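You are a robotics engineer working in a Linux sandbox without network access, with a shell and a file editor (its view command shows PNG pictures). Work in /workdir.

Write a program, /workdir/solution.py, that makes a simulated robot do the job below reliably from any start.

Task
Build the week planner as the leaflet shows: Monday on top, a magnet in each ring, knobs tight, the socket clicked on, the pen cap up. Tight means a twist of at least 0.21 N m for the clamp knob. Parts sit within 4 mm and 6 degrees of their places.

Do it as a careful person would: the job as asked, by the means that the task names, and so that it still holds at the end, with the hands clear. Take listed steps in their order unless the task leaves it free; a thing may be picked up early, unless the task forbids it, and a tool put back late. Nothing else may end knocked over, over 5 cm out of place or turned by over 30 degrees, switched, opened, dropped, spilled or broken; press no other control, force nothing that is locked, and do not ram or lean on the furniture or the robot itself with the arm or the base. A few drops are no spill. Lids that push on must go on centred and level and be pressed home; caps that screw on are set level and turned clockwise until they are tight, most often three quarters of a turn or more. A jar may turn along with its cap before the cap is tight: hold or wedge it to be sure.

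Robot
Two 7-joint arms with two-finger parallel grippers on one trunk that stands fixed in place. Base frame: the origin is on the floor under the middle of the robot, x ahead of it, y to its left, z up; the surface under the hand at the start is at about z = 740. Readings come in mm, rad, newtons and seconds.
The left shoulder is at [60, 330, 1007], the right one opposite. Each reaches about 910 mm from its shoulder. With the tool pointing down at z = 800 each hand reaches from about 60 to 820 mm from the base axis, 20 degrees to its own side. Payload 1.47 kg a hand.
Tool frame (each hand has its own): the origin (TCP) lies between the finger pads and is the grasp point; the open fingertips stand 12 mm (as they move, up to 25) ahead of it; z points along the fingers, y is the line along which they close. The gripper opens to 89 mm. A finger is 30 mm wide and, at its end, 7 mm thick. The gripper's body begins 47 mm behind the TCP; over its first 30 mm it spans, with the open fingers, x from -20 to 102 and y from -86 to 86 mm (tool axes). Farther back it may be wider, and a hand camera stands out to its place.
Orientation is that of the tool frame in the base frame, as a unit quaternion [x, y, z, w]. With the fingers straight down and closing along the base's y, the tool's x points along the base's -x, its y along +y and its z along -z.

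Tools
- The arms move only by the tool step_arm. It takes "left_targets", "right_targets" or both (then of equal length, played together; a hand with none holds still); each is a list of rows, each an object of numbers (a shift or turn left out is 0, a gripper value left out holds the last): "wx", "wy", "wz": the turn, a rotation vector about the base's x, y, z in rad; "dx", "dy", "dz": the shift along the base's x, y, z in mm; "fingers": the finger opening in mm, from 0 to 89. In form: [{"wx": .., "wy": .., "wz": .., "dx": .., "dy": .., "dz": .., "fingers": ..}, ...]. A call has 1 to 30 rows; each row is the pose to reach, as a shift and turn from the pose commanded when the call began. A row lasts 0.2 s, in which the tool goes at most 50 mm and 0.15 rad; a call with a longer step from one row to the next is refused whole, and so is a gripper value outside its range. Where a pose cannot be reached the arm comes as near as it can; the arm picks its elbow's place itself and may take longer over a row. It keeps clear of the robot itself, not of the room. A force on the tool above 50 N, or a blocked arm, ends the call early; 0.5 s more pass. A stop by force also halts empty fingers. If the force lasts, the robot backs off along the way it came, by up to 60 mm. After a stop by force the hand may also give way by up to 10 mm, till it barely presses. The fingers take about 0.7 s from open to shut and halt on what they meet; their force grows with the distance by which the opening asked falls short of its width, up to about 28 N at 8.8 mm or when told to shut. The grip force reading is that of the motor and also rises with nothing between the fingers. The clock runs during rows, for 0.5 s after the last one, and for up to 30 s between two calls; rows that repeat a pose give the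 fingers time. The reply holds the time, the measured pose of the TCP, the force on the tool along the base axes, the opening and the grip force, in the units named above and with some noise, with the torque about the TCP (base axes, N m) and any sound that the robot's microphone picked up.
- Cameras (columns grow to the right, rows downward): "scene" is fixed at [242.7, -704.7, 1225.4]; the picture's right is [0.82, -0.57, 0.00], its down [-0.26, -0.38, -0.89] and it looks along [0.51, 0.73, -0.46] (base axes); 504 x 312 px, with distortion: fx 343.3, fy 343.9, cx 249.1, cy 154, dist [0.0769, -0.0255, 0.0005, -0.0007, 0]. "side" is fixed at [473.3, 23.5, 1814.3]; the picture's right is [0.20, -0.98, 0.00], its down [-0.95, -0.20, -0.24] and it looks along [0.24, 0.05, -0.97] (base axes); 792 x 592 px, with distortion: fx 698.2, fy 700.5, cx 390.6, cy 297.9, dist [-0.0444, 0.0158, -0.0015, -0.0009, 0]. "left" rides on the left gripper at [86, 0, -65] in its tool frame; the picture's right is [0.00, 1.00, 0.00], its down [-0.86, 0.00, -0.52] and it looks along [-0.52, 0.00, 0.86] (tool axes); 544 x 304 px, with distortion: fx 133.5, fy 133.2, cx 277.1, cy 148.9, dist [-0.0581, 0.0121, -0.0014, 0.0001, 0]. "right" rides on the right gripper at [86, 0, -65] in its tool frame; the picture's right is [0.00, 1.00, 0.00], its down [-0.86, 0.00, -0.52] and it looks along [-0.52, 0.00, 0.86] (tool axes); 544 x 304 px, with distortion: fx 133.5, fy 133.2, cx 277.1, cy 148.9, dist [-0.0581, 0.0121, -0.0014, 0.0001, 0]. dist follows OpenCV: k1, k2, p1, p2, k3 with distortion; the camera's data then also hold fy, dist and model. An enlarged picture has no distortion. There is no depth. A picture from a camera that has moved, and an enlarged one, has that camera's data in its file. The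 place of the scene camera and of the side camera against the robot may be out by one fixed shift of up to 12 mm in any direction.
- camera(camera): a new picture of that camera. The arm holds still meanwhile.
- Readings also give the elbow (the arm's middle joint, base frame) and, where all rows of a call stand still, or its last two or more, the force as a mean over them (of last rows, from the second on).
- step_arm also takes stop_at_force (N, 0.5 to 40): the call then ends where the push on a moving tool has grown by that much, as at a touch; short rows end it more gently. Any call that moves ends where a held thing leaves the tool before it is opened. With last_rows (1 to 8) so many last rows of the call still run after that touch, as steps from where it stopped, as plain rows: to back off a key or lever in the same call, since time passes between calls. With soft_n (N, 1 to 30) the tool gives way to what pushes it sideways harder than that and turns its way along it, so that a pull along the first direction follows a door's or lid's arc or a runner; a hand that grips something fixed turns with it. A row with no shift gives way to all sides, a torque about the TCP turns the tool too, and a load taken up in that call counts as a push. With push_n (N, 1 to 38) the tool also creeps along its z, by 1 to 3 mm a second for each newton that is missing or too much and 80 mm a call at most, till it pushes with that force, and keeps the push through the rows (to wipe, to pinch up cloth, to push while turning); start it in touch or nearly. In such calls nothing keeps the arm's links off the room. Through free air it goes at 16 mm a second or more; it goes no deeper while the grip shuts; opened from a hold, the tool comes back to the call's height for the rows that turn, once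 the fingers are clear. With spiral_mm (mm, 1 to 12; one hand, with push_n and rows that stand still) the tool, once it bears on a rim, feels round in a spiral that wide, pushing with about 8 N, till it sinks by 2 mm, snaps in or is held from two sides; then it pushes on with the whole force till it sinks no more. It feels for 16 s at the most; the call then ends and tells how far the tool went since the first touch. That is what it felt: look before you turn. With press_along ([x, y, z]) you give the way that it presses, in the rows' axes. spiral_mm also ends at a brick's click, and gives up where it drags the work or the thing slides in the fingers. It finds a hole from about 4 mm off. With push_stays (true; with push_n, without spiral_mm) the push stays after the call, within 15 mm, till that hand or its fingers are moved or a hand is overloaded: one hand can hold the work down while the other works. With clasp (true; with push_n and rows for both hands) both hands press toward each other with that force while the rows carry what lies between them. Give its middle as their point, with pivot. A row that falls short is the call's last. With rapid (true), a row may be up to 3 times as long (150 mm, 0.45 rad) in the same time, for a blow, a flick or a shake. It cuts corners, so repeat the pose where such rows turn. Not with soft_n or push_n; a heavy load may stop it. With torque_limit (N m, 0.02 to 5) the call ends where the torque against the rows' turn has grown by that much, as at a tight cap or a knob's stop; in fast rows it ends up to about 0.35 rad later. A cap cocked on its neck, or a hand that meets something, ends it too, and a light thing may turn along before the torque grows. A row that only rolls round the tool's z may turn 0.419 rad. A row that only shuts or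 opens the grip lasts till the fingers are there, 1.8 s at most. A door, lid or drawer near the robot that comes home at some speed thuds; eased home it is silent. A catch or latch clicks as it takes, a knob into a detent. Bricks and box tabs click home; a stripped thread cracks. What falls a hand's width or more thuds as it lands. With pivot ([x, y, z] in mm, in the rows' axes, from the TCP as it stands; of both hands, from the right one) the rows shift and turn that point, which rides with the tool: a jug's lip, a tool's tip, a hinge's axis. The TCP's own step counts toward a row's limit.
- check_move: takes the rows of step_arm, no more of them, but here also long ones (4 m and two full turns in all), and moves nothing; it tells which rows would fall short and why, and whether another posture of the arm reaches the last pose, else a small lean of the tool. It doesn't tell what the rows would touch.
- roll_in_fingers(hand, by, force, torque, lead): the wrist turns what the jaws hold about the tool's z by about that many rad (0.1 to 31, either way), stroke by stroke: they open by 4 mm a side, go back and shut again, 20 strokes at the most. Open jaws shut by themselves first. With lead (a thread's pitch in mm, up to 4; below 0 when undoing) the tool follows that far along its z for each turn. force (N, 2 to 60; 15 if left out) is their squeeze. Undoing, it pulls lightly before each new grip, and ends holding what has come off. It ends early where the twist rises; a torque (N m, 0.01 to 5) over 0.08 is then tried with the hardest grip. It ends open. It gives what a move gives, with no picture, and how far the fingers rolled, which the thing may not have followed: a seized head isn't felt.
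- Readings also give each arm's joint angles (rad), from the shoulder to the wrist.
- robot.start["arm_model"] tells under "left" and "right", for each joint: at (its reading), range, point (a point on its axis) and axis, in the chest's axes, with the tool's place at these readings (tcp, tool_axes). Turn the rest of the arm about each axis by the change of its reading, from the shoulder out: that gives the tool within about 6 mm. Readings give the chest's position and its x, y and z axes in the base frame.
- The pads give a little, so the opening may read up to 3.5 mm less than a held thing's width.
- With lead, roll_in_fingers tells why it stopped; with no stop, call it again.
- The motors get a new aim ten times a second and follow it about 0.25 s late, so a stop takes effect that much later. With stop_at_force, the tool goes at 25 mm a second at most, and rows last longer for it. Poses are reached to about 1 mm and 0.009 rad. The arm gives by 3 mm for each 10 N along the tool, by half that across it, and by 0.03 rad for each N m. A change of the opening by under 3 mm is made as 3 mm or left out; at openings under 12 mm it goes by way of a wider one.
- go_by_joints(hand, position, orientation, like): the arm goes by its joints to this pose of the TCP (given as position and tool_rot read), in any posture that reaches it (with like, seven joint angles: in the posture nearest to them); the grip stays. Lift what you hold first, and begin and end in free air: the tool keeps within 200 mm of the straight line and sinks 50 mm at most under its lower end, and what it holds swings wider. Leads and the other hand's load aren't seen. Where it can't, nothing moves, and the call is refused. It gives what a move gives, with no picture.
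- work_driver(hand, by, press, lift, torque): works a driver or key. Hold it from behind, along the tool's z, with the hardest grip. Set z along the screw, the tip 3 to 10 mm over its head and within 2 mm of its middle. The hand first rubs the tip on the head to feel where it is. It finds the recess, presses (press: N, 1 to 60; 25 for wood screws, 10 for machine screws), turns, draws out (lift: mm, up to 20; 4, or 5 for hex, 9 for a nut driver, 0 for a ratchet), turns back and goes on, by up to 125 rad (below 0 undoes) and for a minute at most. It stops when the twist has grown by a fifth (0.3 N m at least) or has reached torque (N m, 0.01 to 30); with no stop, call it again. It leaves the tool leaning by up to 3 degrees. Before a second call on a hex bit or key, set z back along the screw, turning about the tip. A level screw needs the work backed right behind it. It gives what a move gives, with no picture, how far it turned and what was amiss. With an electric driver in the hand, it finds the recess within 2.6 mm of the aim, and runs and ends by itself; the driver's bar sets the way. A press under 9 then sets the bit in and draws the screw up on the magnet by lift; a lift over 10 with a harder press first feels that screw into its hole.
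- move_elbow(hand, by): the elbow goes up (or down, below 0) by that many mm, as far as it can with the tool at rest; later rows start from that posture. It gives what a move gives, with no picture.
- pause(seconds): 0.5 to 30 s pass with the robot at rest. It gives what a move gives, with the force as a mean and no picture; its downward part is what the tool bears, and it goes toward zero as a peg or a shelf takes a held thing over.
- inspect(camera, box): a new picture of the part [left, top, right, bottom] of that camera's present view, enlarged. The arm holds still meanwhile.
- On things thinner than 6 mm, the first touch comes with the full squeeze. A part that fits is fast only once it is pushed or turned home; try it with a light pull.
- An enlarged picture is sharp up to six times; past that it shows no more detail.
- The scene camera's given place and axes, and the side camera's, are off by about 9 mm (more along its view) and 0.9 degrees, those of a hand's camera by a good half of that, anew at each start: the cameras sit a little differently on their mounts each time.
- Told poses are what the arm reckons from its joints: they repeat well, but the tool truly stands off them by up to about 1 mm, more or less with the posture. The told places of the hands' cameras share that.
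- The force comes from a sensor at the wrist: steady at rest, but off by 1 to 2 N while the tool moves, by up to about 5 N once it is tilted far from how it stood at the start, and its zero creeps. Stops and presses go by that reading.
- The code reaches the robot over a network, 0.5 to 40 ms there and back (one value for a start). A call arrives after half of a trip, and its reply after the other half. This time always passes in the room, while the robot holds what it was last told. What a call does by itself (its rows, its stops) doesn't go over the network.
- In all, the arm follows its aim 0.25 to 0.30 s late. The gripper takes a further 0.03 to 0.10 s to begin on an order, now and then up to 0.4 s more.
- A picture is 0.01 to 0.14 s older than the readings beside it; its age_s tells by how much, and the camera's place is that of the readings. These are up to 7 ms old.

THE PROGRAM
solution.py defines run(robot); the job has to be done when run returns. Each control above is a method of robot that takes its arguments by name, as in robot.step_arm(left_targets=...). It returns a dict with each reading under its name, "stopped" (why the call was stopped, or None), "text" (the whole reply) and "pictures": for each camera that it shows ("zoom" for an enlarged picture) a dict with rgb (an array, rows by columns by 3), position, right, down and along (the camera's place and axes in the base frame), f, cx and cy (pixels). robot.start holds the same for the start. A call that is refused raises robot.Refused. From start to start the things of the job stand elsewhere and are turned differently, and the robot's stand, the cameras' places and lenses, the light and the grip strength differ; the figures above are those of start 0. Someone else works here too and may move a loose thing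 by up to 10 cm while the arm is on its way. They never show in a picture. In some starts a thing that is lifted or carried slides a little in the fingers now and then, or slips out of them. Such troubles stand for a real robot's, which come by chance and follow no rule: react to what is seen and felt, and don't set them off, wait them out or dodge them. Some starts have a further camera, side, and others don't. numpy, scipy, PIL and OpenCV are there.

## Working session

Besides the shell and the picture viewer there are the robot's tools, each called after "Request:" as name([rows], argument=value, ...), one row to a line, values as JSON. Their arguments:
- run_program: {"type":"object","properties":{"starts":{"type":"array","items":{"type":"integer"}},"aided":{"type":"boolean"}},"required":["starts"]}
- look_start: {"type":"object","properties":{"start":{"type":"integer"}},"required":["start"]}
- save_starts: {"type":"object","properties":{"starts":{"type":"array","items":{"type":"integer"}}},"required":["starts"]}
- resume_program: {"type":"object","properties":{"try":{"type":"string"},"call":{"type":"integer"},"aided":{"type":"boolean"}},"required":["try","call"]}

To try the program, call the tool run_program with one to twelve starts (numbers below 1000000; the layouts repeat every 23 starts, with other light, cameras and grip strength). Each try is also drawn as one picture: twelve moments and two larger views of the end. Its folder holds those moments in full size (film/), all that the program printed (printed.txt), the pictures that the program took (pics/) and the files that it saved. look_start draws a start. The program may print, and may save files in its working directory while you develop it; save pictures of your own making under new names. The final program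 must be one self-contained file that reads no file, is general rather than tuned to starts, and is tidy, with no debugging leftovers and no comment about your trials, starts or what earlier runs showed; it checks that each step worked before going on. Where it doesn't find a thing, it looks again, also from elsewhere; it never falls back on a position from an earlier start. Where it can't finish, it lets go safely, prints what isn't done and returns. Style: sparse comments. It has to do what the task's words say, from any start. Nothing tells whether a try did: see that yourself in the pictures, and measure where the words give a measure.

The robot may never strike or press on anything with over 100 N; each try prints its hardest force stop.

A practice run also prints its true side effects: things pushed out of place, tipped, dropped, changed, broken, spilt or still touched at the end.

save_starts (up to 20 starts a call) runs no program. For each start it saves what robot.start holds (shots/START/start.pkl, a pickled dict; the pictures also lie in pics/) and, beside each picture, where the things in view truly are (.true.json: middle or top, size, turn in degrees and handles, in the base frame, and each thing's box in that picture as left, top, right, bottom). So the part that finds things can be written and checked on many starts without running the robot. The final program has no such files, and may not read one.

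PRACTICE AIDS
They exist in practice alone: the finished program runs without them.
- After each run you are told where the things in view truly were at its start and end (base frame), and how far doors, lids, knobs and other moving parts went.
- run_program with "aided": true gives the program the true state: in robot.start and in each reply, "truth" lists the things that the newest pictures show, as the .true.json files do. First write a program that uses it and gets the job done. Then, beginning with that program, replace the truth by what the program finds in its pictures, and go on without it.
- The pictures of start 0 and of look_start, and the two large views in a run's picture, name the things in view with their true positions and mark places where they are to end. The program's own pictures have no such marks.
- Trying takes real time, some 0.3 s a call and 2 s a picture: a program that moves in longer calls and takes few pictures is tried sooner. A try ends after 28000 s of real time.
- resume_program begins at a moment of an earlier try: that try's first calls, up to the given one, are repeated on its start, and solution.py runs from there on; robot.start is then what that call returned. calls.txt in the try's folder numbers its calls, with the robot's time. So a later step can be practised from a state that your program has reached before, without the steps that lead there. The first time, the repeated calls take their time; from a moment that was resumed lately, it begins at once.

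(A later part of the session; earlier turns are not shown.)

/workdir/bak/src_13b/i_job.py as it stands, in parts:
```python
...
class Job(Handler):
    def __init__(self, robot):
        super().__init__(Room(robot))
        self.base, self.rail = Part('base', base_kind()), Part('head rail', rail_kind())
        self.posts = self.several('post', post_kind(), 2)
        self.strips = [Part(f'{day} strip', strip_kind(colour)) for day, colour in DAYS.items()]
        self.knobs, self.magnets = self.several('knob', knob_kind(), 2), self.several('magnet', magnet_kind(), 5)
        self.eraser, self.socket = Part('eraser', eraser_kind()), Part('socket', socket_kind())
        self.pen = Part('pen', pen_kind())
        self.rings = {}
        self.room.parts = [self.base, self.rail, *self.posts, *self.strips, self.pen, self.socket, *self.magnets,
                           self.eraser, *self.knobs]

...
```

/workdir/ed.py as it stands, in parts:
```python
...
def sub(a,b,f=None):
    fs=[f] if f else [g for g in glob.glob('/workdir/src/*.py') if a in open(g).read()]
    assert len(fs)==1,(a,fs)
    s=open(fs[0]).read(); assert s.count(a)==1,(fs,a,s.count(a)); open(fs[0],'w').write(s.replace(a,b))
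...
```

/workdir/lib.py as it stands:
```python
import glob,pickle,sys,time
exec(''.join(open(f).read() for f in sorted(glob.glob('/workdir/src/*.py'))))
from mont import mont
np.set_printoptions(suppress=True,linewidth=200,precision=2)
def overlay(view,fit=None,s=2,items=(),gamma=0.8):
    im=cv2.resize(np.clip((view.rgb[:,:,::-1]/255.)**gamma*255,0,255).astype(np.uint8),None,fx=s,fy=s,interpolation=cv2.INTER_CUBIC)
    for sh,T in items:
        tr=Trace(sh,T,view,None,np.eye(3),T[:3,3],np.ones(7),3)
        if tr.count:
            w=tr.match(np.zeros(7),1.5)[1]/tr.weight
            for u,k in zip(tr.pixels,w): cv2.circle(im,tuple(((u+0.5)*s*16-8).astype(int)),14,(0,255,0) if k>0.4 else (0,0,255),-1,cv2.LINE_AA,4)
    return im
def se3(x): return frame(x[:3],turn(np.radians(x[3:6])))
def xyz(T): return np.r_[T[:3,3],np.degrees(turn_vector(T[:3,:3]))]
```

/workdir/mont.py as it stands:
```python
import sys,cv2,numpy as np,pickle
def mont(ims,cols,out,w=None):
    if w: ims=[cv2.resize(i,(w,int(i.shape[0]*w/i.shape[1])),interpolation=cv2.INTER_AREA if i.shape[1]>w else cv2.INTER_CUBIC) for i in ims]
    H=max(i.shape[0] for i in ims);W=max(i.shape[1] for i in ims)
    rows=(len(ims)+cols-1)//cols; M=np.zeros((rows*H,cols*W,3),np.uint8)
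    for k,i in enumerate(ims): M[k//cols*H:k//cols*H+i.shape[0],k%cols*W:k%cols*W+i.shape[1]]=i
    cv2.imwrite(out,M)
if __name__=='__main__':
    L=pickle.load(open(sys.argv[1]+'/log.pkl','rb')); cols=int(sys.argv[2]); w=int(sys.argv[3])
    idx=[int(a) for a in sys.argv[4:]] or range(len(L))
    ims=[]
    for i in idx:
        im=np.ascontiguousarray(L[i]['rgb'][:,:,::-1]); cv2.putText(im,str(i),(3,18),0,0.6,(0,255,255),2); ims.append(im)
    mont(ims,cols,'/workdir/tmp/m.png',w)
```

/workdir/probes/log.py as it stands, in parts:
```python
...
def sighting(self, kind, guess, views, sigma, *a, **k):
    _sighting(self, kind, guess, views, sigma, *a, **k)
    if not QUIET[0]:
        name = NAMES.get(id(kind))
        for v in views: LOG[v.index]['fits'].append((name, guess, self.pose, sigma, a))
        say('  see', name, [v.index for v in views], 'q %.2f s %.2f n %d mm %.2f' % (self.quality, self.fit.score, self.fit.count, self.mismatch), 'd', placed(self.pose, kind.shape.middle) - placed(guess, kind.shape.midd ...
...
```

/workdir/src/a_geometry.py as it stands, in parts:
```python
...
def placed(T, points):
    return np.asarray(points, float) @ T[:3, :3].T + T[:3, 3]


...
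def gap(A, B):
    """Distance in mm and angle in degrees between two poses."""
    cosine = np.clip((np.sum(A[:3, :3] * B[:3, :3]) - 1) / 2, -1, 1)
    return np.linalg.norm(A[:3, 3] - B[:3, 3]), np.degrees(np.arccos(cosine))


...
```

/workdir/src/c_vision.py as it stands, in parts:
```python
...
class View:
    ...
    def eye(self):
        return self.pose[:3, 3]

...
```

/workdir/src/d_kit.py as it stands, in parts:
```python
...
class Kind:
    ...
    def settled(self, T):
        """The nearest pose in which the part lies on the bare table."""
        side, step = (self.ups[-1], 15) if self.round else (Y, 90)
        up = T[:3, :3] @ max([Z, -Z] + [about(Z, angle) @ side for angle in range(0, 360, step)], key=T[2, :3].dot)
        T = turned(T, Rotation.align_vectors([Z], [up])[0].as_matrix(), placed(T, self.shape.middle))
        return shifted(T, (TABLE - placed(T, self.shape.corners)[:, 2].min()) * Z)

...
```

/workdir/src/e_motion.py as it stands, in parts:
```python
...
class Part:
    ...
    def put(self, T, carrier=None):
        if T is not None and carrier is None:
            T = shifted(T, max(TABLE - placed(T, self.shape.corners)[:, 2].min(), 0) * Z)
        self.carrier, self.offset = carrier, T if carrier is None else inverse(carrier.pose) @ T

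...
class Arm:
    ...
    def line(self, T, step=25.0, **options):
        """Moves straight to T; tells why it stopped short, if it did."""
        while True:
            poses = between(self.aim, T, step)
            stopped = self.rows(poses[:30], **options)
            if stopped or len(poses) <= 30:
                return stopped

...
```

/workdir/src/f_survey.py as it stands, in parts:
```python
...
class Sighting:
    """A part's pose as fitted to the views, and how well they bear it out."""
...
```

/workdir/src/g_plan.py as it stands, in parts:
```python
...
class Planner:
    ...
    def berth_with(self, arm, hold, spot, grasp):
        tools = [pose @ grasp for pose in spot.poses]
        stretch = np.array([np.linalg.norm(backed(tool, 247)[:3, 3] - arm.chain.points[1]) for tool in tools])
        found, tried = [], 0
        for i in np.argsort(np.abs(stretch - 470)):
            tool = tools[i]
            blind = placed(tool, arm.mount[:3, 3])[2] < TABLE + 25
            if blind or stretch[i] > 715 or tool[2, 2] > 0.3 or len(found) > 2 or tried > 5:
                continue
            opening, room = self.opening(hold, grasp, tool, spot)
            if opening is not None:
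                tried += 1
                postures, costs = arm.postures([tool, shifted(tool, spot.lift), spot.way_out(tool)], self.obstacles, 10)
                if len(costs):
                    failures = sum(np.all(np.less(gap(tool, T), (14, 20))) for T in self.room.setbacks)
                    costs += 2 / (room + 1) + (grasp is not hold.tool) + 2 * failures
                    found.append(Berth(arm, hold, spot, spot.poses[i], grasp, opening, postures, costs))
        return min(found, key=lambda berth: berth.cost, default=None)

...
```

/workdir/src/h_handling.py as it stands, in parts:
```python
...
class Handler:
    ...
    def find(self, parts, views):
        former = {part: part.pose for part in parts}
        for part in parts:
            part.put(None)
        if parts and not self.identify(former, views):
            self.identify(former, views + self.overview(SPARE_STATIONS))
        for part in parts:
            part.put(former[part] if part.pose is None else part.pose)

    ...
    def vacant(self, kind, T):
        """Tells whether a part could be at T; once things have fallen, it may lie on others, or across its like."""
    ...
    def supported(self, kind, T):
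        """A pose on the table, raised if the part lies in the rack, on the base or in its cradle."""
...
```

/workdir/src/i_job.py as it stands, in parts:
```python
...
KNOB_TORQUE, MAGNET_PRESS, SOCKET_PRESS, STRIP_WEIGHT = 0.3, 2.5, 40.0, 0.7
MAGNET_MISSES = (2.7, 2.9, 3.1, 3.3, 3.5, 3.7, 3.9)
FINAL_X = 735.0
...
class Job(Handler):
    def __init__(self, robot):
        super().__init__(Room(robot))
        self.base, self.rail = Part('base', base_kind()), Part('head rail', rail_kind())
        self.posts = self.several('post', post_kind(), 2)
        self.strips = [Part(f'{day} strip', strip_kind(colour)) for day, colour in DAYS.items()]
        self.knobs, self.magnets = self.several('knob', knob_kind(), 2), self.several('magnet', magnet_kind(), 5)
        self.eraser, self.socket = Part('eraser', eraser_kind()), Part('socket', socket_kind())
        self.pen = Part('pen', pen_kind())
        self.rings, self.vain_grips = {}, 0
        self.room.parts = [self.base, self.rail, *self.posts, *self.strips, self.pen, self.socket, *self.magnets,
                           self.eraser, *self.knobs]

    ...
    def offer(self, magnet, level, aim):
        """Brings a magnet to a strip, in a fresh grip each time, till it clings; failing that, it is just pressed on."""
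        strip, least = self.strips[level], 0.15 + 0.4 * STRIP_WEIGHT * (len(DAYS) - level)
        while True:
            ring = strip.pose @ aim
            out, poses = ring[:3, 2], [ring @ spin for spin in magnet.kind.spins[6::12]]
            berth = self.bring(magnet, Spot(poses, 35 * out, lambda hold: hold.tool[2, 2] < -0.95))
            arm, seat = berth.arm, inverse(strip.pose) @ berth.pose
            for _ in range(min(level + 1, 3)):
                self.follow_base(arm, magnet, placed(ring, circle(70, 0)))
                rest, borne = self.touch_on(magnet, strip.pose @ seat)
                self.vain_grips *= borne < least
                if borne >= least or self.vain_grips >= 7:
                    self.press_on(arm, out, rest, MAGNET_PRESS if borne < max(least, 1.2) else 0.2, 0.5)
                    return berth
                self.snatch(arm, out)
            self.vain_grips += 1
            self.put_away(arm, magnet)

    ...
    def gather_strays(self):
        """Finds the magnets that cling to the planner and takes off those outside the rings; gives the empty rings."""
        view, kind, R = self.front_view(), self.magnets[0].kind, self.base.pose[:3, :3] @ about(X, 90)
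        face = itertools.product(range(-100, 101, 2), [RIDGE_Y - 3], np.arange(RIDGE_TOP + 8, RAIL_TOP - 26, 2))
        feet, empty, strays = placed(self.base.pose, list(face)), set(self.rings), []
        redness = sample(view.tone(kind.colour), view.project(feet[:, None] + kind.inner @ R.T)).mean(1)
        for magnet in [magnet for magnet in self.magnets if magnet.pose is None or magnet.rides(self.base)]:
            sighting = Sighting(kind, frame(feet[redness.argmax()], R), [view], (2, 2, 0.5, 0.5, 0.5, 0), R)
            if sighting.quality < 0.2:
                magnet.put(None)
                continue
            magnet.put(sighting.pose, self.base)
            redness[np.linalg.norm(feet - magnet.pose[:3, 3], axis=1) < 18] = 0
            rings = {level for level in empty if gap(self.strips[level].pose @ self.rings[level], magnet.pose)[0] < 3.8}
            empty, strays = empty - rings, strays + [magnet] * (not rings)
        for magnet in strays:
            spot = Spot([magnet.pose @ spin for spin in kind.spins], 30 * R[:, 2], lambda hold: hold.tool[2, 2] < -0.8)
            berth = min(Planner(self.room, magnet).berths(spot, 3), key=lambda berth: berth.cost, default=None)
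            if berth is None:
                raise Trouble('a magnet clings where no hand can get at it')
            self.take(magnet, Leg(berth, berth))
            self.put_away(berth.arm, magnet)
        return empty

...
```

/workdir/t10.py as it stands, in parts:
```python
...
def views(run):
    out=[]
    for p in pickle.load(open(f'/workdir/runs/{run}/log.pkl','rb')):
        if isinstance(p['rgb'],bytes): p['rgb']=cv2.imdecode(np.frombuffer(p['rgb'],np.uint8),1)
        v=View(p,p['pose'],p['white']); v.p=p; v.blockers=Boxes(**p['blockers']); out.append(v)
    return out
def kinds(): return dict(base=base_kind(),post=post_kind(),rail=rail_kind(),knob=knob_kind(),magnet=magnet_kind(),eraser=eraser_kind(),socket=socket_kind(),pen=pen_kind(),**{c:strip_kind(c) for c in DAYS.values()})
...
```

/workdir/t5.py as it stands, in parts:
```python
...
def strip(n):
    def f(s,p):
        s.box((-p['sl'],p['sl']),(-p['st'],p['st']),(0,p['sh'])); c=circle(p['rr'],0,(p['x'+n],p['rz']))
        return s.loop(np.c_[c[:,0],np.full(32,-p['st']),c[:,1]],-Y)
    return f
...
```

```bash
cd /workdir && cat ed.py && cat t24.py && cat dry_hooks.py && grep -n "EXAMINE" runs/075_start5/dev.txt | cut -c1-200; sed -n 1,130p src/d_kit.py
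```

```text
import glob
def sub(a,b,f=None):
    fs=[f] if f else [g for g in glob.glob('/workdir/src/*.py') if a in open(g).read()]
    assert len(fs)==1,(a,fs)
    s=open(fs[0]).read(); assert s.count(a)==1,(fs,a,s.count(a)); open(fs[0],'w').write(s.replace(a,b))
def span(a,b,new):
    """replace from the start of a up to the start of b (b=None: end of file)"""
    fs=[g for g in glob.glob('/workdir/src/*.py') if a in open(g).read()]; assert len(fs)==1,(a,fs)
    s=open(fs[0]).read(); assert s.count(a)==1,(a,s.count(a)); i=s.index(a); j=len(s) if b is None else s.index(b,i+1); open(fs[0],'w').write(s[:i]+new+s[j:])
"""offline test of fallen_sighting on EXAMINE lines"""
import os,sys,re,json; A=sys.argv[1:]; sys.argv=['x']
from dry import *
import lib; lib.Sighting=Sighting
def views_of(run,job,idx,st):
    fs=sorted(glob.glob(f'/workdir/runs/{run}*/pics/*zoom*.png'),key=lambda f:int(f.split('/')[-1].split('_')[0])); out=[]
    for i in idx:
        j=json.load(open(fs[i][:-3]+'json')); j['rgb']=cv2.imread(fs[i])[:,:,::-1]
        out.append((j,frame(j['position'],Rotation.from_matrix(np.c_[j['right'],j['down'],j['along']]).as_matrix())))
    arm=job.room.left if np.mean([C[1,3] for _,C in out])>job.base.centre[1] else job.room.right; vs=[]
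    for j,C in out:
        tool=C@inverse(getattr(st,arm.hand).mount); v=View(j,tool@arm.mount,arm.white); v.shade=0.4; vs.append(v.block(Boxes.join([gripper_boxes(89).at(tool),job.room.fixtures['leaflet']])))
    return vs
ims=[]
for run in A:
    cks=sorted(int(f.split('_')[-1][:-4]) for f in glob.glob(f'/workdir/runs/{run}*/ck_*.pkl')); seen=[]
    for l in open(glob.glob(f'/workdir/runs/{run}*/dev.txt')[0]):
        m=re.match(r'\[(\d+)\] EXAMINE (.*) (True|False) \[(.*?)\] up \[(.*?)\].* q \[(.*?)\] \[(.*?)\] (true\[(.*?)\] y(\S+) t(\d+))?',l)
        if not m or not re.search(os.environ.get('ONLY','.'),m[2]): continue
        c=np.array(m[4].split(),float)
        if sum(n==m[2] and np.linalg.norm(c-o)<14 for n,o in seen)>=2: continue
        seen.append((m[2],c)); job=load(run,max(k for k in cks if k<int(m[1]))); part=next(p for p in job.room.parts if p.name==m[2]); kind=part.kind
        vs=views_of(run,job,eval(m[7]),Room(job.room.robot)); t0=time.time()
        for v in vs: v.shade=0.9 if kind.colour=='light' else 0.4
        for v in vs: v.block(Boxes.join([v.blockers]+[p.boxes for p in job.room.parts if p.kind is kind and p.pose is not None and abs(p.centre[1]+213)<8 and abs(p.centre[1]-c[1])>30]))
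        chart=Map(vs); near=np.hypot(chart.XS[:,None]-c[0],chart.YS-c[1])<(150 if np.ptp(kind.shape.corners,axis=0).max()>100 else 30)
        g=[x for up in kind.ups for x in chart.guesses(kind,up,near&(chart.XS[:,None]>job.edge),1)]; T=max(g,key=lambda x:x[0])[1] if g else kind.resting(kind.ups[0],*c[:2])
        T=shifted(T,(c-placed(T,kind.shape.middle))*[1,1,0])
        s=fallen_sighting(kind,T,vs,job.edge+3,job.room.random); p=placed(s.pose,kind.shape.middle)
        print(len(ims),m[1],m[2][:6],'q %.2f (%s) mm %.2f'%(s.quality,m[6].split()[-1],s.mismatch),p.round().astype(int),'up',s.pose[2,:3].round(1),(c+np.array(m[9].split(),float)-p).round() if m[8] else '',m[11] or '','%.0fs'%(time.time()-t0),flush=True)
        im=cv2.resize(overlay(vs[0],items=[(kind.shape,s.pose)]),(320,180),interpolation=cv2.INTER_AREA); cv2.putText(im,str(len(ims)),(3,18),0,.6,(0,255,255),2); ims.append(im)
ims+=[0*ims[0]]*(-len(ims)%5); cv2.imwrite('/workdir/tmp/m.png',np.vstack([np.hstack(ims[i:i+5]) for i in range(0,len(ims),5)]))
def find_rings(self):
    arm, faces = self.room.left, [placed(strip.pose, strip.kind.inner[:20]) for strip in self.strips]
    self.make_way(arm.other, self.base.centre)
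    self.watch(arm, np.vstack(faces), self.base.pose[:3, 1], self.strips)
    for l,(s,x) in enumerate(zip(self.strips,(34,-36,70,0,34))): self.rings[l]=frame((x,-3,15),about(X,90))
Job.find_rings=find_rings
class Sighting0:
    def __init__(s, kind, pose, *a, **k): s.pose, s.quality = pose, 1
import lib; lib.Sighting=Sighting0
def live(job, v):
    if isinstance(v, tuple) and len(v) == 2 and isinstance(v[0], str) and v[0][0] == '@':
        return job.room.parts[v[1]] if v[0] == '@part' else getattr(job.room, v[1]) if v[0] == '@arm' else Hold(**v[1]) if v[0] == '@hold' else Boxes(**v[1])
    if isinstance(v, dict): return {k: live(job, x) for k, x in v.items()}
    if isinstance(v, list): return [live(job, x) for x in v]
    return v
def load(run, call):
    _, st, readings, states = pickle.load(open(glob.glob(f'/workdir/runs/{run}*/ck_{call}.pkl')[0], 'rb'))
    robot = Dry(0); robot.start = st; job = Job(robot); robot.room = job.room; robot.notes = []; robot.takes = 0; robot.step = ''
    job.room.readings.update(readings)
    for o, d in zip([job, job.room, *job.room.arms, *job.room.parts], states): vars(o).update(live(job, d))
    if 'cradle' not in job.room.fixtures:
        job.pen.put(shifted(job.pen.pose,1.5*Z),job.pen.carrier); p=Part('p',job.pen.kind); p.put(p.kind.resting(X,825,320,90)); job.room.fixtures['cradle']=cradle_under(p)
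    job.room.setbacks=[]
    return job
def fixt(job):
    for k in ('rack', 'leaflet'):
        b = job.room.fixtures[k]; print(k, b.centres[0].round(), b.halves[0].round(), round(heading(b.axes[0][:, 0])))

_drag=Handler.drag
def drag(s,part):
    a=part.centre; t=time.time(); r=_drag(s,part); print('  drag',r,a.round(),part.centre.round(),'%.1fs'%(time.time()-t)); return r
Handler.drag=drag

Handler.view_of=lambda s,arm,*a: V0(arm)

_glide=Arm.glide; GL=[]
def glide(s,path,T):
    c=s.room.robot.calls; at=s.chain.forward(np.vstack([joint_line(a,b) for a,b in zip(path,path[1:])]))[0][:,:3,3]; L=np.r_[0,np.cumsum(np.linalg.norm(np.diff(at,axis=0),axis=1))]
    hops=[]; h=s.hop
    def hop(q,T): hops.append(round(gap(s.pose,T)[0])); return h(q,T)
    s.hop=hop
    try: r=_glide(s,path,T)
    finally: del s.hop
    say('  glide',s.load[0].name,'RRT' if isinstance(path,list) else '%.1fs'%LT.pop(),'len %.0f/%.0f'%(L[-1],np.linalg.norm(at[0]-at[-1])),'z',np.interp(np.linspace(0,L[-1],6),L,at[:,2]-TABLE).round().astype(int),'minx %.0f'%at[:,0].min(),'calls',s.room.robot.calls-c,'hops',hops); return r
Arm.glide=glide

_low=Arm.low_route; LT=[]
def low(s,g):
    t=time.time(); r=_low(s,g); LT.append(time.time()-t)
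    if r is None: say('    no low route'); s.room.robot.notes.append('nolow:'+s.room.robot.step)
    return r
Arm.low_route=low

def touch_on(s, magnet, seat): magnet.carrier.line(seat @ inverse(magnet.offset)); return 0, 9
Job.touch_on, Job.press_on = touch_on, nop

def find_rings(self):
    self.front_view()
    for l,x in enumerate((34,-36,70,0,34)): self.rings[l]=frame((x,-3,15),about(X,90))
Job.find_rings=find_rings; V0.block=lambda s,b: s
real_gather=Job.gather_strays
Job.gather_strays=lambda s: s.front_view() and set()
141:[468] EXAMINE Monday strip True [792. 180. 747.] up [-0.   -1.    0.01] moved [4. 1.] q [0.68] [73, 74, 75] true[-0.4  2.9 -4.5] y-85 t90 mm 0.00 25s
143:[477] EXAMINE pen True [827. 319. 751.] up [-0.87 -0.5   0.  ] moved [  3. 150.] q [0.42] [76, 77, 78] true[-1.9  1.  -0.3] y-180 t90 mm 0.00 23s
157:[528] EXAMINE pen True [563. 343. 748.] up [ 0.26  0.97 -0.  ] moved [ 2. 75.] q [0.49] [90, 91, 92] true[-0.1  0.4  0.3] y-180 t90 mm 0.00 20s
161:[552] EXAMINE pen True [564. 344. 748.] up [-0.26  0.97  0.  ] moved [  2. 105.] q [0.51] [99, 100, 101] true[-1.2 -0.7  0.2] y-180 t90 mm 0.00 15s
165:[579] EXAMINE pen True [566. 344. 748.] up [0.26 0.97 0.  ] moved [ 2. 75.] q [0.48] [108, 109, 110] true[-3.1 -1.4  0.1] y-180 t90 mm 0.00 16s
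169:[606] EXAMINE pen True [566. 345. 748.] up [-0.87 -0.5   0.  ] moved [  2. 150.] q [0.48] [117, 118, 119] true[-3.1 -1.6  0.2] y-180 t90 mm 0.00 16s
173:[634] EXAMINE pen True [566. 344. 748.] up [-0.26 -0.97 -0.  ] moved [  2. 105.] q [0.44] [126, 127, 128] true[-2.9 -1.2  0.2] y-180 t90 mm 0.00 17s
177:[660] EXAMINE pen True [566. 344. 748.] up [ 0.71  0.71 -0.  ] moved [ 2. 45.] q [0.47] [135, 136, 137] true[-2.9 -1.   0.2] y-180 t90 mm 0.00 15s
181:[687] EXAMINE pen True [566. 344. 748.] up [ 0.87  0.5  -0.  ] moved [ 2. 30.] q [0.47] [144, 145, 146] true[-2.9 -1.2 -0.2] y-180 t90 mm 0.00 15s


# ---------------------------------------------------------------- the kit

DAYS = {'Friday': 'orange', 'Thursday': 'pink', 'Wednesday': 'blue', 'Tuesday': 'green', 'Monday': 'yellow'}
RIDGE_Y, RIDGE_TOP, PLATE_TOP, HOLE_X, STUD_X = 20.0, 40.0, 16.0, 115.0, 119.5
POST_FOOT, POST_BODY, POST_LENGTH, STRIP_HEIGHT = 6.0, 187.0, 221.0, 30.0
RAIL_TOP, POCKET_FLOOR, SOCKET_TOP, PEN_FLOOR, RACK_FLOOR, CRADLE_FLOOR = 213.0, 8.0, 64.0, 27.0, 4.0, 3.0
POCKET, SOCKET_STUD = (-59.6, -30.7), (112.0, -35.0)


class Hold:
    """A way to pinch a part: the tool's pose in the part's frame, and the width between the pads.

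    A loose part may also be met with the tool leaning, as the closing fingers then turn it into line.
    """

    def __init__(self, tool, width, cost, leans=()):
        self.tool, self.width, self.cost, self.leans = tool, width, cost, leans

    def fits(self, opening):
        return opening > max(self.width - 4.5, 2)


class Kind:
    """What a sort of part looks like, how it can lie on the table and how it can be held."""

    def __init__(self, shape, colour, ups, round_=False, rolls=2, symmetry=1, finish='plain', cradle=0.0):
        self.shape, self.colour, self.round, self.finish = shape.done(), colour, round_, finish
        self.holds, self.marks, self.ups, self.cradle = [], [], [unit(np.array(up, float)) for up in ups], cradle
        self.long = long = Z if round_ else np.eye(3)[np.argmax(shape.high - shape.low)]
        self.slender = (shape.high - shape.low) @ long > 5 * np.median(shape.high - shape.low)
        across = X if long[2] else Z
        self.lookalikes = [turned(np.eye(4), about(across, flip) @ about(long, roll), shape.middle)
                           for roll in np.arange(0, 360, 360 / rolls) for flip in (0, 180)]
        self.spins = [frame(R=about(Z, angle)) for angle in np.arange(0, 360, 360 / (24 if round_ else symmetry))]
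        cloud = np.random.default_rng(0).uniform(shape.low, shape.high, (400, 3))
        self.inner = cloud[np.any([(cloud @ n.T < d - 1).all(1) for n, d in shape.solids], 0)][:80]

    def pinch(self, axis, width, points, toward, spread, depths, cost=0.0, leans=(), corner=0):
        """Adds holds that close along the axis, the fingers pointing within spread degrees of toward.

        With corner, the part is held that far off the middle of the pads, so that slanting fingers clear the table.
        """
        opened = gripper_boxes(min(width + 7, 89))
        for angle, sign, (k, depth) in itertools.product(range(-spread, min(spread + 1, 180), 15), (1, -1),
                                                         enumerate(depths)):
            z = about(axis, angle) @ toward
            R = np.c_[np.cross(sign * axis, z), sign * axis, z]
            for point, aside in itertools.product(np.array(points, float), {corner, -corner}):
                tool = frame(point + R @ (aside, 0, depth - fingertip(width)), R)
                if opened.at(tool).clearance(self.shape.boxes) > 0.4:
                    askew = abs((angle + 45) % 90 - 45) / 90
                    lever = np.linalg.norm(point - self.shape.middle) / 70
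                    leaning = [turned(tool, about(self.long, s * lean), point) for lean in leans for s in (1, -1)]
                    self.holds.append(Hold(tool, width, cost + 0.5 * k + askew + lever ** 2, leaning))
        return self

    def mark(self, x, y, z, normal, look, expected=1.0):
        """Adds a patch that tells lookalike poses apart: it has a colour, bears print or is darker than what is above it."""
        points = np.random.default_rng(0).uniform(*np.transpose([x, y, z]), (60, 3))
        self.marks.append((points[points[:, 0].argsort()], normal, look, expected))
        return self

    def resting(self, up, x=0.0, y=0.0, yaw=0.0):
        """The pose on the table with this side up and, at yaw 0, the longest side along x."""
        along = np.eye(3)[np.argmax((self.shape.high - self.shape.low) * (np.abs(up) < 0.5))]
        side = unit(np.cross(up, Z if self.round and abs(up[2]) < 0.5 else along))
        R = about(Z, yaw) @ np.array([np.cross(side, up), side, up])
        middle = R @ self.shape.middle
        return frame((x - middle[0], y - middle[1], TABLE - np.min(self.shape.corners @ up)), R)

    def settled(self, T):
        """The nearest pose in which the part lies on the bare table."""
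        side, step = (self.ups[-1], 15) if self.round else (Y, 90)
        up = T[:3, :3] @ max([Z, -Z] + [about(Z, angle) @ side for angle in range(0, 360, step)], key=T[2, :3].dot)
        T = turned(T, Rotation.align_vectors([Z], [up])[0].as_matrix(), placed(T, self.shape.middle))
        return shifted(T, (TABLE - placed(T, self.shape.corners)[:, 2].min()) * Z)

    def outlined(self, T, views, edge, random):
        """A pose near T at which the part covers as much of its colour in the views, and as little else, as may be."""
        cloud, centre, R = self.inner - self.shape.middle, placed(T, self.shape.middle), T[:3, :3]
        cloud = np.vstack([cloud, random.choice(self.shape.points, 50) - self.shape.middle])
        worths = [(view.tone(self.colour) - 0.55) * view.clear_at(centre[2], edge) for view in views]
        reach = np.r_[12 + 40 * self.long, 0.15 + self.long] if np.ptp(cloud @ self.long) > 100 else np.repeat([14, 1.2], 3)
        best = np.zeros((1, 6))
        for scale in np.geomspace(1, 0.02, 12):
            moves = np.vstack([best, random.choice(best, 500) + random.normal(size=(500, 6)) * reach * scale])
            turns = Rotation.from_rotvec(-moves[:, 3:]).as_matrix()
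            points = (cloud @ turns + moves[:, None, :3]) @ R.T + centre
            cover = 0
            for view, worth in zip(views, worths):
                pixels = view.project(points)
                spread = (pixels - pixels.mean(1, keepdims=True)) / view.f
                area = np.sqrt(np.linalg.det(spread.transpose(0, 2, 1) @ spread))
                cover = cover + area * np.mean(sample(worth, pixels) * view.inside(pixels), 1)
            best = moves[np.argsort(np.maximum(TABLE - 3 - points[..., 2].min(1), 0) - cover)[:25]]
        return turned(shifted(T, R @ best[0, :3]), turn(R @ best[0, 3:]), centre + R @ best[0, :3])

    def mismatch(self, T, views):
        """How badly the marks in sight agree with this pose, and how many of them are in sight."""
        errors = []
        for (points, normal, look, expected), view in itertools.product(self.marks, views):
            points = placed(T, points)
            sight = unit(view.eye - points[0])
            if self.round:
                points = points + self.shape.high[0] * unit(sight - T[:3, 2] * (sight @ T[:3, 2]))
            seen = view.sees(points)
            if seen.mean() > 0.7 and (normal is None or sight @ T[:3, :3] @ normal > 0.45):
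                light, above = (view.values(view.image, points[seen] + rise * T[:3, 2]).sum(1) for rise in (0, 6))
                if look == 'print':
                    value = np.clip((np.abs(np.diff(light)).mean() / (light.mean() + 20) - 0.04) / 0.08, 0, 1)
                elif look == 'darker':
                    value = np.mean(light < 0.75 * above)
                else:
                    value = view.values(view.tone(look), points[seen]).mean()
                errors.append(abs(value - expected))
        return np.mean(errors) if errors else 0.3, len(errors)

    def slid(self, T, view):
        """The pose, shifted along a long part's length, at which its colour ends where the part does."""
        low, high = np.sort(self.shape.hulls[0] @ self.long)[[0, -1]]
        section = self.inner - np.outer(self.inner @ self.long, self.long)
        depth = np.outer(np.linspace(0, 14, len(section)), self.long)
        within = np.vstack([section + low * self.long + depth, section + high * self.long - depth])
        beyond = np.vstack([section + low * self.long - depth, section + high * self.long + depth])

        def contrast(shift):
            pose = T @ frame(shift * self.long)
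            bare = beyond[~hidden(beyond, placed(inverse(pose), view.eye), self.shape.solids[:1], 0)]
```

```bash
cd /workdir && cat t13.py | head -30; cat show.py | head -30; sed -n 132,142p runs/075_start5/dev.txt | cut -c1-220
```

```text
from t12 import *
import json
def truth(n):
    out={}
    for f in glob.glob(f'/workdir/shots/{n%23}/pics/*.true.json'):
        d=json.load(open(f)); d=d if isinstance(d,list) else d.get('things',d)
        for t in d:
            out[tuple(t['centre'])]=t
    return out
def check(run,verbose=False):
    n=int(run.split('start')[1]); V=views(run)
    idx=[i for i,v in enumerate(V) if abs(v.p['tool'][2,3]-1020)<3][:6]
    if not idx: return
    job,vs,chart=offline(run,idx); t0=time.time(); job.identify({p:None for p in job.room.parts},vs); P=np.array(list(truth(n)))
    out=[]
    for p in job.room.parts:
        if p.pose is None: out.append(p.name+' MISSING'); continue
        d=np.linalg.norm(P-p.centre,axis=1).min(); R=p.pose[:3,:3]; nm=p.name.split()[-1]
        ok={'base':R[1,0]<-.8,'post':R[0,2]>.9 and R[1,0]<-.9,'rail':abs(R[2,2])>.9,'strip':R[1,0]<-.8 and R[2,2]>.9,'pen':R[1,2]<-.9}.get(nm,R[2,2]>.9)
        if not ok or (d>3.5 and nm not in('knob','socket')): out.append(f'{p.name} d{d:.1f} x{R[:,0].round(1)} z{R[:,2].round(1)}')
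    print(run,'%.0fs'%(time.time()-t0),'; '.join(out))
if __name__=='__main__':
    for run in sys.argv[1:]: check(run)
from t10 import *
import os, glob, copy
def show(run,cols,w,idx,plain=False):
    if run.lstrip('-').isdigit(): run=os.path.basename(sorted(glob.glob('/workdir/runs/*'))[int(run)])
    V=views(run); K=kinds(); ims=[]
    for i in idx:
        v=V[i]; last={}
        for name,g,T,s,a in v.p['fits']: last[name]=T
        items=[] if plain else [(K[n].shape,T) for n,T in last.items() if n in K]
        v.pose=v.p.get('pose2',v.pose)
        im=overlay(v,items=items,s=2)
        cv2.putText(im,str(i),(5,40),0,1.4,(0,255,255),3); ims.append(im)
    mont(ims,cols,'/workdir/tmp/m.png',w)
if __name__=='__main__':
    show(sys.argv[1],int(sys.argv[2]),int(sys.argv[3]),[int(a) for a in sys.argv[4:] if a!='p'],'p' in sys.argv)
[423] STEP 8 the Monday strip t 490 real 464
[423] TAKE Monday strip left c3.8 h[-19.   0.  40.] o26 [690 359 783] z[ 0.03 -0.26 -0.97] x[ 0.1 -1.   0.3] -> [659  39 940] z[-0.   -0.26 -0.97] x[ 0.  -1.   0.3]
[431]   see yellow [64] q 0.83 s 0.83 n 149 mm 0.30 d [-3.29 -3.64 -0.24] [-0.01 -0.   -0.16]
[435]   see yellow [65] q 0.77 s 0.77 n 111 mm 0.30 d [ 0.23  0.03 -0.02] [ 0.09 -0.02 -0.06]
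[437]   see yellow [66] q 0.76 s 0.76 n 111 mm 0.30 d [ 0.02 -0.   -0.03] [-0.01 -0.01 -0.06]
[437]   see yellow [66] q 0.82 s 0.82 n 111 mm 0.30 d [ 0.07 -0.31 -0.72] [-0.49 -0.06 -0.07]
[437]   held 5.9 true[0.9 1.3 0.3] y-84 t0
[438]   ~ step_arm heard: thud | stopped in row 11 (left hand): the held thing left the tool; the commanded pose is now the measured one
[438] TROUBLE the left arm was stopped on its way
[468] EXAMINE Monday strip True [792. 180. 747.] up [-0.   -1.    0.01] moved [4. 1.] q [0.68] [73, 74, 75] true[-0.4  2.9 -4.5] y-85 t90 mm 0.00 25s
[468] found 67 72 26.8 Mond [792 180 747]
```

```bash
cd /workdir && cat t12.py | head -20; cat > t64.py <<'E'
from t12 import *
import lib
V=views('075_start5'); vs=[V[i] for i in (73,74,75)]; K=kinds(); kind=K['yellow']
g=[f for f in vs[0].p['fits'] if f[3] is None][0]
guess=g[1]; print(placed(guess,kind.shape.middle), placed(g[2],kind.shape.middle), g[2][2,:3])
for v in vs: v.shade=0.4
for T,sig in ((g[2],(3,3,3,4,4,4)),(kind.settled(g[2]),(3,3,1,.3,.3,3)),(kind.settled(g[2]),(3,3,.3,.3,.3,3)),(guess,(3,3,1,.3,.3,3)),(guess,(3,3,.3,.3,.3,3))):
    s=Sighting(kind,T,vs,sig); print(placed(T,kind.shape.middle).round(1),placed(s.pose,kind.shape.middle).round(1),round(s.quality,2))
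print([v.eye.round() for v in vs])
E
python3 t64.py
```

```text
from t10 import *
class FakeRobot:
    def __init__(s,n): s.start=pickle.load(open(f'/workdir/shots/{n}/start.pkl','rb'))
def offline(run,idx,n=0):
    V=views(run); job=Job(FakeRobot(n)); vs=[V[i] for i in idx]
    chart=Map(vs); job.edge=chart.table_edge(); job.room.fixtures.update(leaflet=chart.leaflet(), rack=chart.rack(job.edge))
    return job,vs,chart
if __name__=='__main__':
    for run in ('011_start7','011_start8'):
        V=views(run); print([ (i,v.p['hand'],round(v.f)) for i,v in enumerate(V)][:16])
        idx=[i for i,v in enumerate(V) if abs(v.p['tool'][2,3]-1020)<3][:6]
        job,vs,chart=offline(run,idx)
        ims=[]
        for kind in (job.base.kind,job.posts[0].kind):
            tone=chart.tone(kind.colour,TABLE+16); ims.append(cv2.cvtColor((tone[::-1,::-1]*255).astype(np.uint8),cv2.COLOR_GRAY2BGR))
            for up in kind.ups:
                for T in chart.guesses(kind,up,chart.XS[:,None]<900,4):
                    s=job.sight(kind,T,vs); print(kind.colour,placed(T,kind.shape.middle),placed(s.pose,kind.shape.middle),'%.2f %.2f %.2f'%(s.quality,s.fit.score,kind.fill(s.pose,s.views)))
        mont(ims,2,f'tmp/m{run[-1]}.png')
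    mont([cv2.imread('tmp/m7.png'),cv2.imread('tmp/m8.png')],1,'tmp/m.png',1100)
[791.76 181.19 743.12] [792.41 180.05 747.48] [-0.   -1.    0.01]
[792.4 180.1 747.5] [792.4 180.  747.6] 0.68
[792.4 180.1 743. ] [792.6 179.9 747.1] 0.66
[792.4 180.1 743. ] [793.7 180.3 743.2] 0.49
[791.8 181.2 743.1] [792.6 179.9 747.1] 0.66
[791.8 181.2 743.1] [793.6 180.3 743.3] 0.49
[array([ 568.,   -6., 1034.]), array([731., 230., 957.]), array([631., 316., 953.])]
```

```bash
cd /workdir && cat >> t64.py <<'E'
s=Sighting(kind,guess,vs,(3,3,.3,.3,.3,3))
mont([overlay(v,items=[(kind.shape,s.pose)],s=2) for v in vs[1:]]+[overlay(v,items=[],s=2) for v in vs[1:]],2,'tmp/m.png',1500)
E
python3 t64.py >/dev/null; grep -n "def strip_kind" -A16 src/d_kit.py
```

```text
177:def strip_kind(colour):
178-    kind = Kind(Shape(3).box((-111.6, 111.6), (-3, 3), (0.3, 29.6)), colour, [Z, Y])
179-    for x, normal in itertools.product((-1, 1), (-Y, Y)):
180-        kind.mark(sorted((97 * x, 78 * x)), 3 * normal[[1, 1]], (9, 21), normal, 'print', x < 0 and normal[1] < 0)
181-    kind.pinch(Y, 6, [(x, 0, 24) for x in range(-90, 91, 15)], -Z, 30, (8, 3), 0, (15, 30))
182-    kind.pinch(Y, 6, [(x, 0, 6) for x in range(-90, 91, 30)], Z, 30, (6,), 1.0, (15, 30))
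183-    for face in (Y, -Y):
184-        kind.pinch(Z, 30, [(x, 0, 15) for x in (-100, -85, -60, -35, 35, 60, 85, 100)], face, 0, (1.4,), 1.0)
185-    return kind
186-
187-
188-def rail_kind():
189-    shape = Shape(3).box((-135, 135), (-10.9, 10.9), (0.3, 19.6))
190-    for x, (z, normal) in itertools.product((-STUD_X, STUD_X), ((0.3, -Z), (19.6, Z))):
191-        shape.loop(circle(6.1, z, (x, 0), 16), normal)
192-    kind = Kind(shape, 'navy', [Z], rolls=4, symmetry=2)
193-    for side in (-1, 1):
```

View /workdir/tmp/m.png

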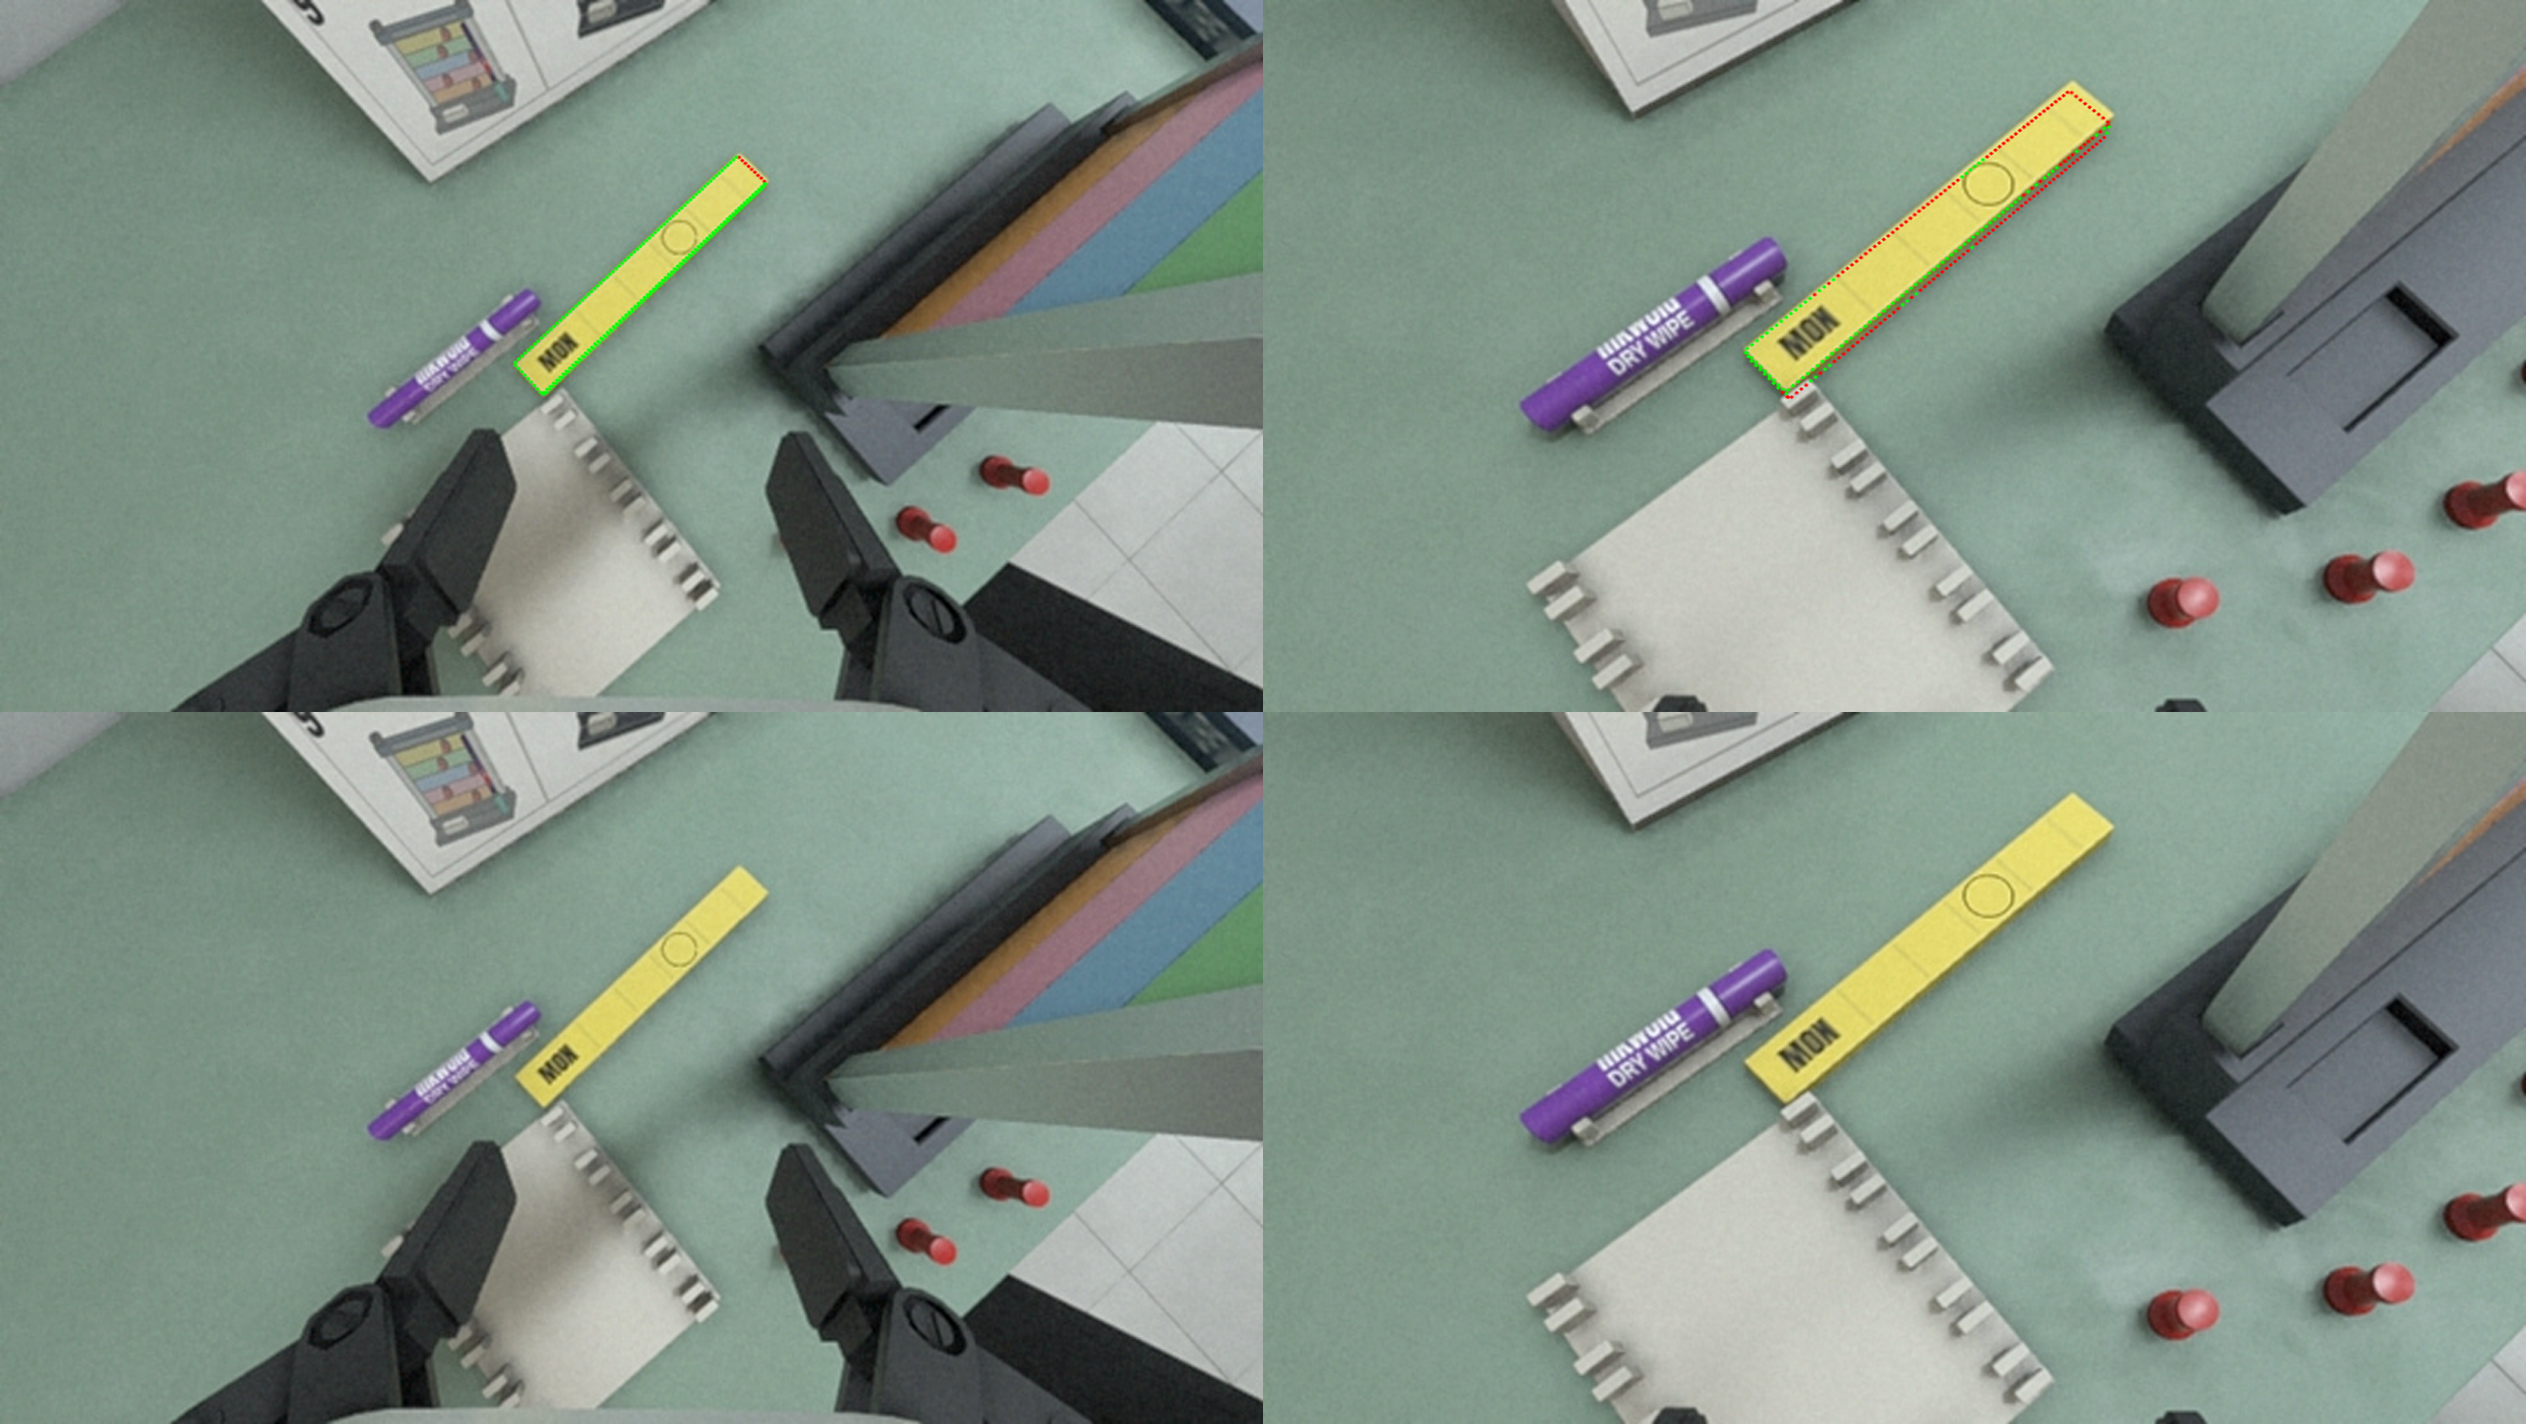

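```bash
cd /workdir && cat > e9.py <<'E'
from ed import *
sub("        self.rings, self.vain_grips = {}, 0\n","        self.rings = {}\n")
sub("""        while True:
            ring = strip.pose @ aim
""","""        for grips_left in reversed(range(MAGNET_GRIPS)):
            ring = strip.pose @ aim
""")
sub("""                self.vain_grips *= borne < least
                if borne >= least or self.vain_grips >= 7:
""","""                if borne >= least or not grips_left:
""")
sub("            self.vain_grips += 1\n","")
sub("MAGNET_MISSES = (2.7, 2.9, 3.1, 3.3, 3.5, 3.7, 3.9)","MAGNET_GRIPS, MAGNET_MISSES = 10, (2.7, 2.9, 3.1, 3.3, 3.5, 3.7, 3.9)")
sub("            if sighting.quality < 0.2:\n                magnet.put(None)","            if sighting.quality < 0.33:\n                magnet.put(None)")
sub("""            part.put(None)
            part.put(sighting.pose if sighting.quality > 0.3 and self.vacant(kind, sighting.pose) else None)
""","""            rest = self.supported(kind, kind.settled(sighting.pose))
            pose = rest if near(rest, sighting.pose, 5.5, 2) else sighting.pose
            part.put(None)
            part.put(pose if sighting.quality > 0.3 and self.vacant(kind, pose) else None)
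""")
sub("sum(np.all(np.less(gap(tool, T), (14, 20))) for T in self.room.setbacks)","sum(near(tool, T, 14, 20) for T in self.room.setbacks)")
E
python3 e9.py; grep -n "def gap" -A8 src/a_geometry.py; grep -n "\bnear\b" src/*.py | cut -c1-150; grep -n "^[A-Z_, ]* = " src/b_arm.py src/a_geometry.py | cut -c1-170
```

```text
62:def gap(A, B):
63-    """Distance in mm and angle in degrees between two poses."""
64-    cosine = np.clip((np.sum(A[:3, :3] * B[:3, :3]) - 1) / 2, -1, 1)
65-    return np.linalg.norm(A[:3, 3] - B[:3, 3]), np.degrees(np.arccos(cosine))
66-
67-
68-def heading(v):
69-    return np.degrees(np.arctan2(v[1], v[0]))
70-
src/a_geometry.py:182:        near = other.distances(self.centres) - np.linalg.norm(self.halves, axis=1) < enough
src/a_geometry.py:183:        j, i = np.nonzero(near)
src/c_vision.py:146:    """The pose near a guess at which a shape's edges lie on the edges in the views.
src/d_kit.py:81:        """A pose near T at which the part covers as much of its colour in the views, and as little else, as may be."""
src/e_motion.py:265:            near = np.max(np.abs(trail - way[:30]) * JOINT_WEIGHTS, 1) < 0.25
src/e_motion.py:267:            count = int(np.cumprod(near & safe).sum())
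src/f_survey.py:123:    """The best sighting of a part that lies anyhow near the guess; of equals, one that lies level."""
src/g_plan.py:91:                    failures = sum(near(tool, T, 14, 20) for T in self.room.setbacks)
src/h_handling.py:52:            for near, far in ((x - 110, x + 220), (x + 190, x + 520)):
src/h_handling.py:53:                view = arm.picture([(near, y - 290, TABLE), (far, y + 290, TABLE)])
src/h_handling.py:130:            pose = rest if near(rest, sighting.pose, 5.5, 2) else sighting.pose
src/h_handling.py:153:        """Sends an idle arm off to its own side if it is near the point."""
src/h_handling.py:364:        """Puts down what the hand holds and draws it back from whatever is near."""
src/h_handling.py:440:        near = sorted(gaps, key=gaps.get)[:3]
src/h_handling.py:441:        culprits = [other for other in near if Planner(self.room, part, [other]).berths(self.here(part), 1)]
src/h_handling.py:444:        for other in [other for other in near if gaps[other] < 15]:
src/h_handling.py:529:    def free_spots(self, part, near, ups, yaws, rises=(0,), away_from=None):
src/h_handling.py:533:        for up, rise, yaw, point in itertools.product(ups, rises, yaws, near):
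src/i_job.py:36:        """Draws the base near and squares it, so that both hands reach all of the finished planner."""
src/b_arm.py:78:            G = G @ step
src/b_arm.py:100:        G = T @ inverse(self.tool)
src/b_arm.py:116:            M = (R3 @ R4).transpose(0, 2, 1) @ R6
src/b_arm.py:132:                T, J = self.jacobians(q)
src/b_arm.py:144:            T, J = self.jacobians(q)
src/a_geometry.py:10:TABLE, TABLE_EDGE = 740.0, 490.0
src/a_geometry.py:11:MARGIN = 22.0
src/a_geometry.py:12:PACE = (34.0, 6.0)
src/a_geometry.py:13:JOINT_WEIGHTS = np.array([1, 1, 0.8, 0.8, 0.55, 0.6, 0.35])
src/a_geometry.py:17:X, Y, Z = np.eye(3)
src/a_geometry.py:41:    T = np.eye(4)
src/a_geometry.py:115:        R = T[:3, :3]
src/a_geometry.py:186:        A, B = self.axes[i].transpose(0, 2, 1), other.axes[j].transpose(0, 2, 1)
```

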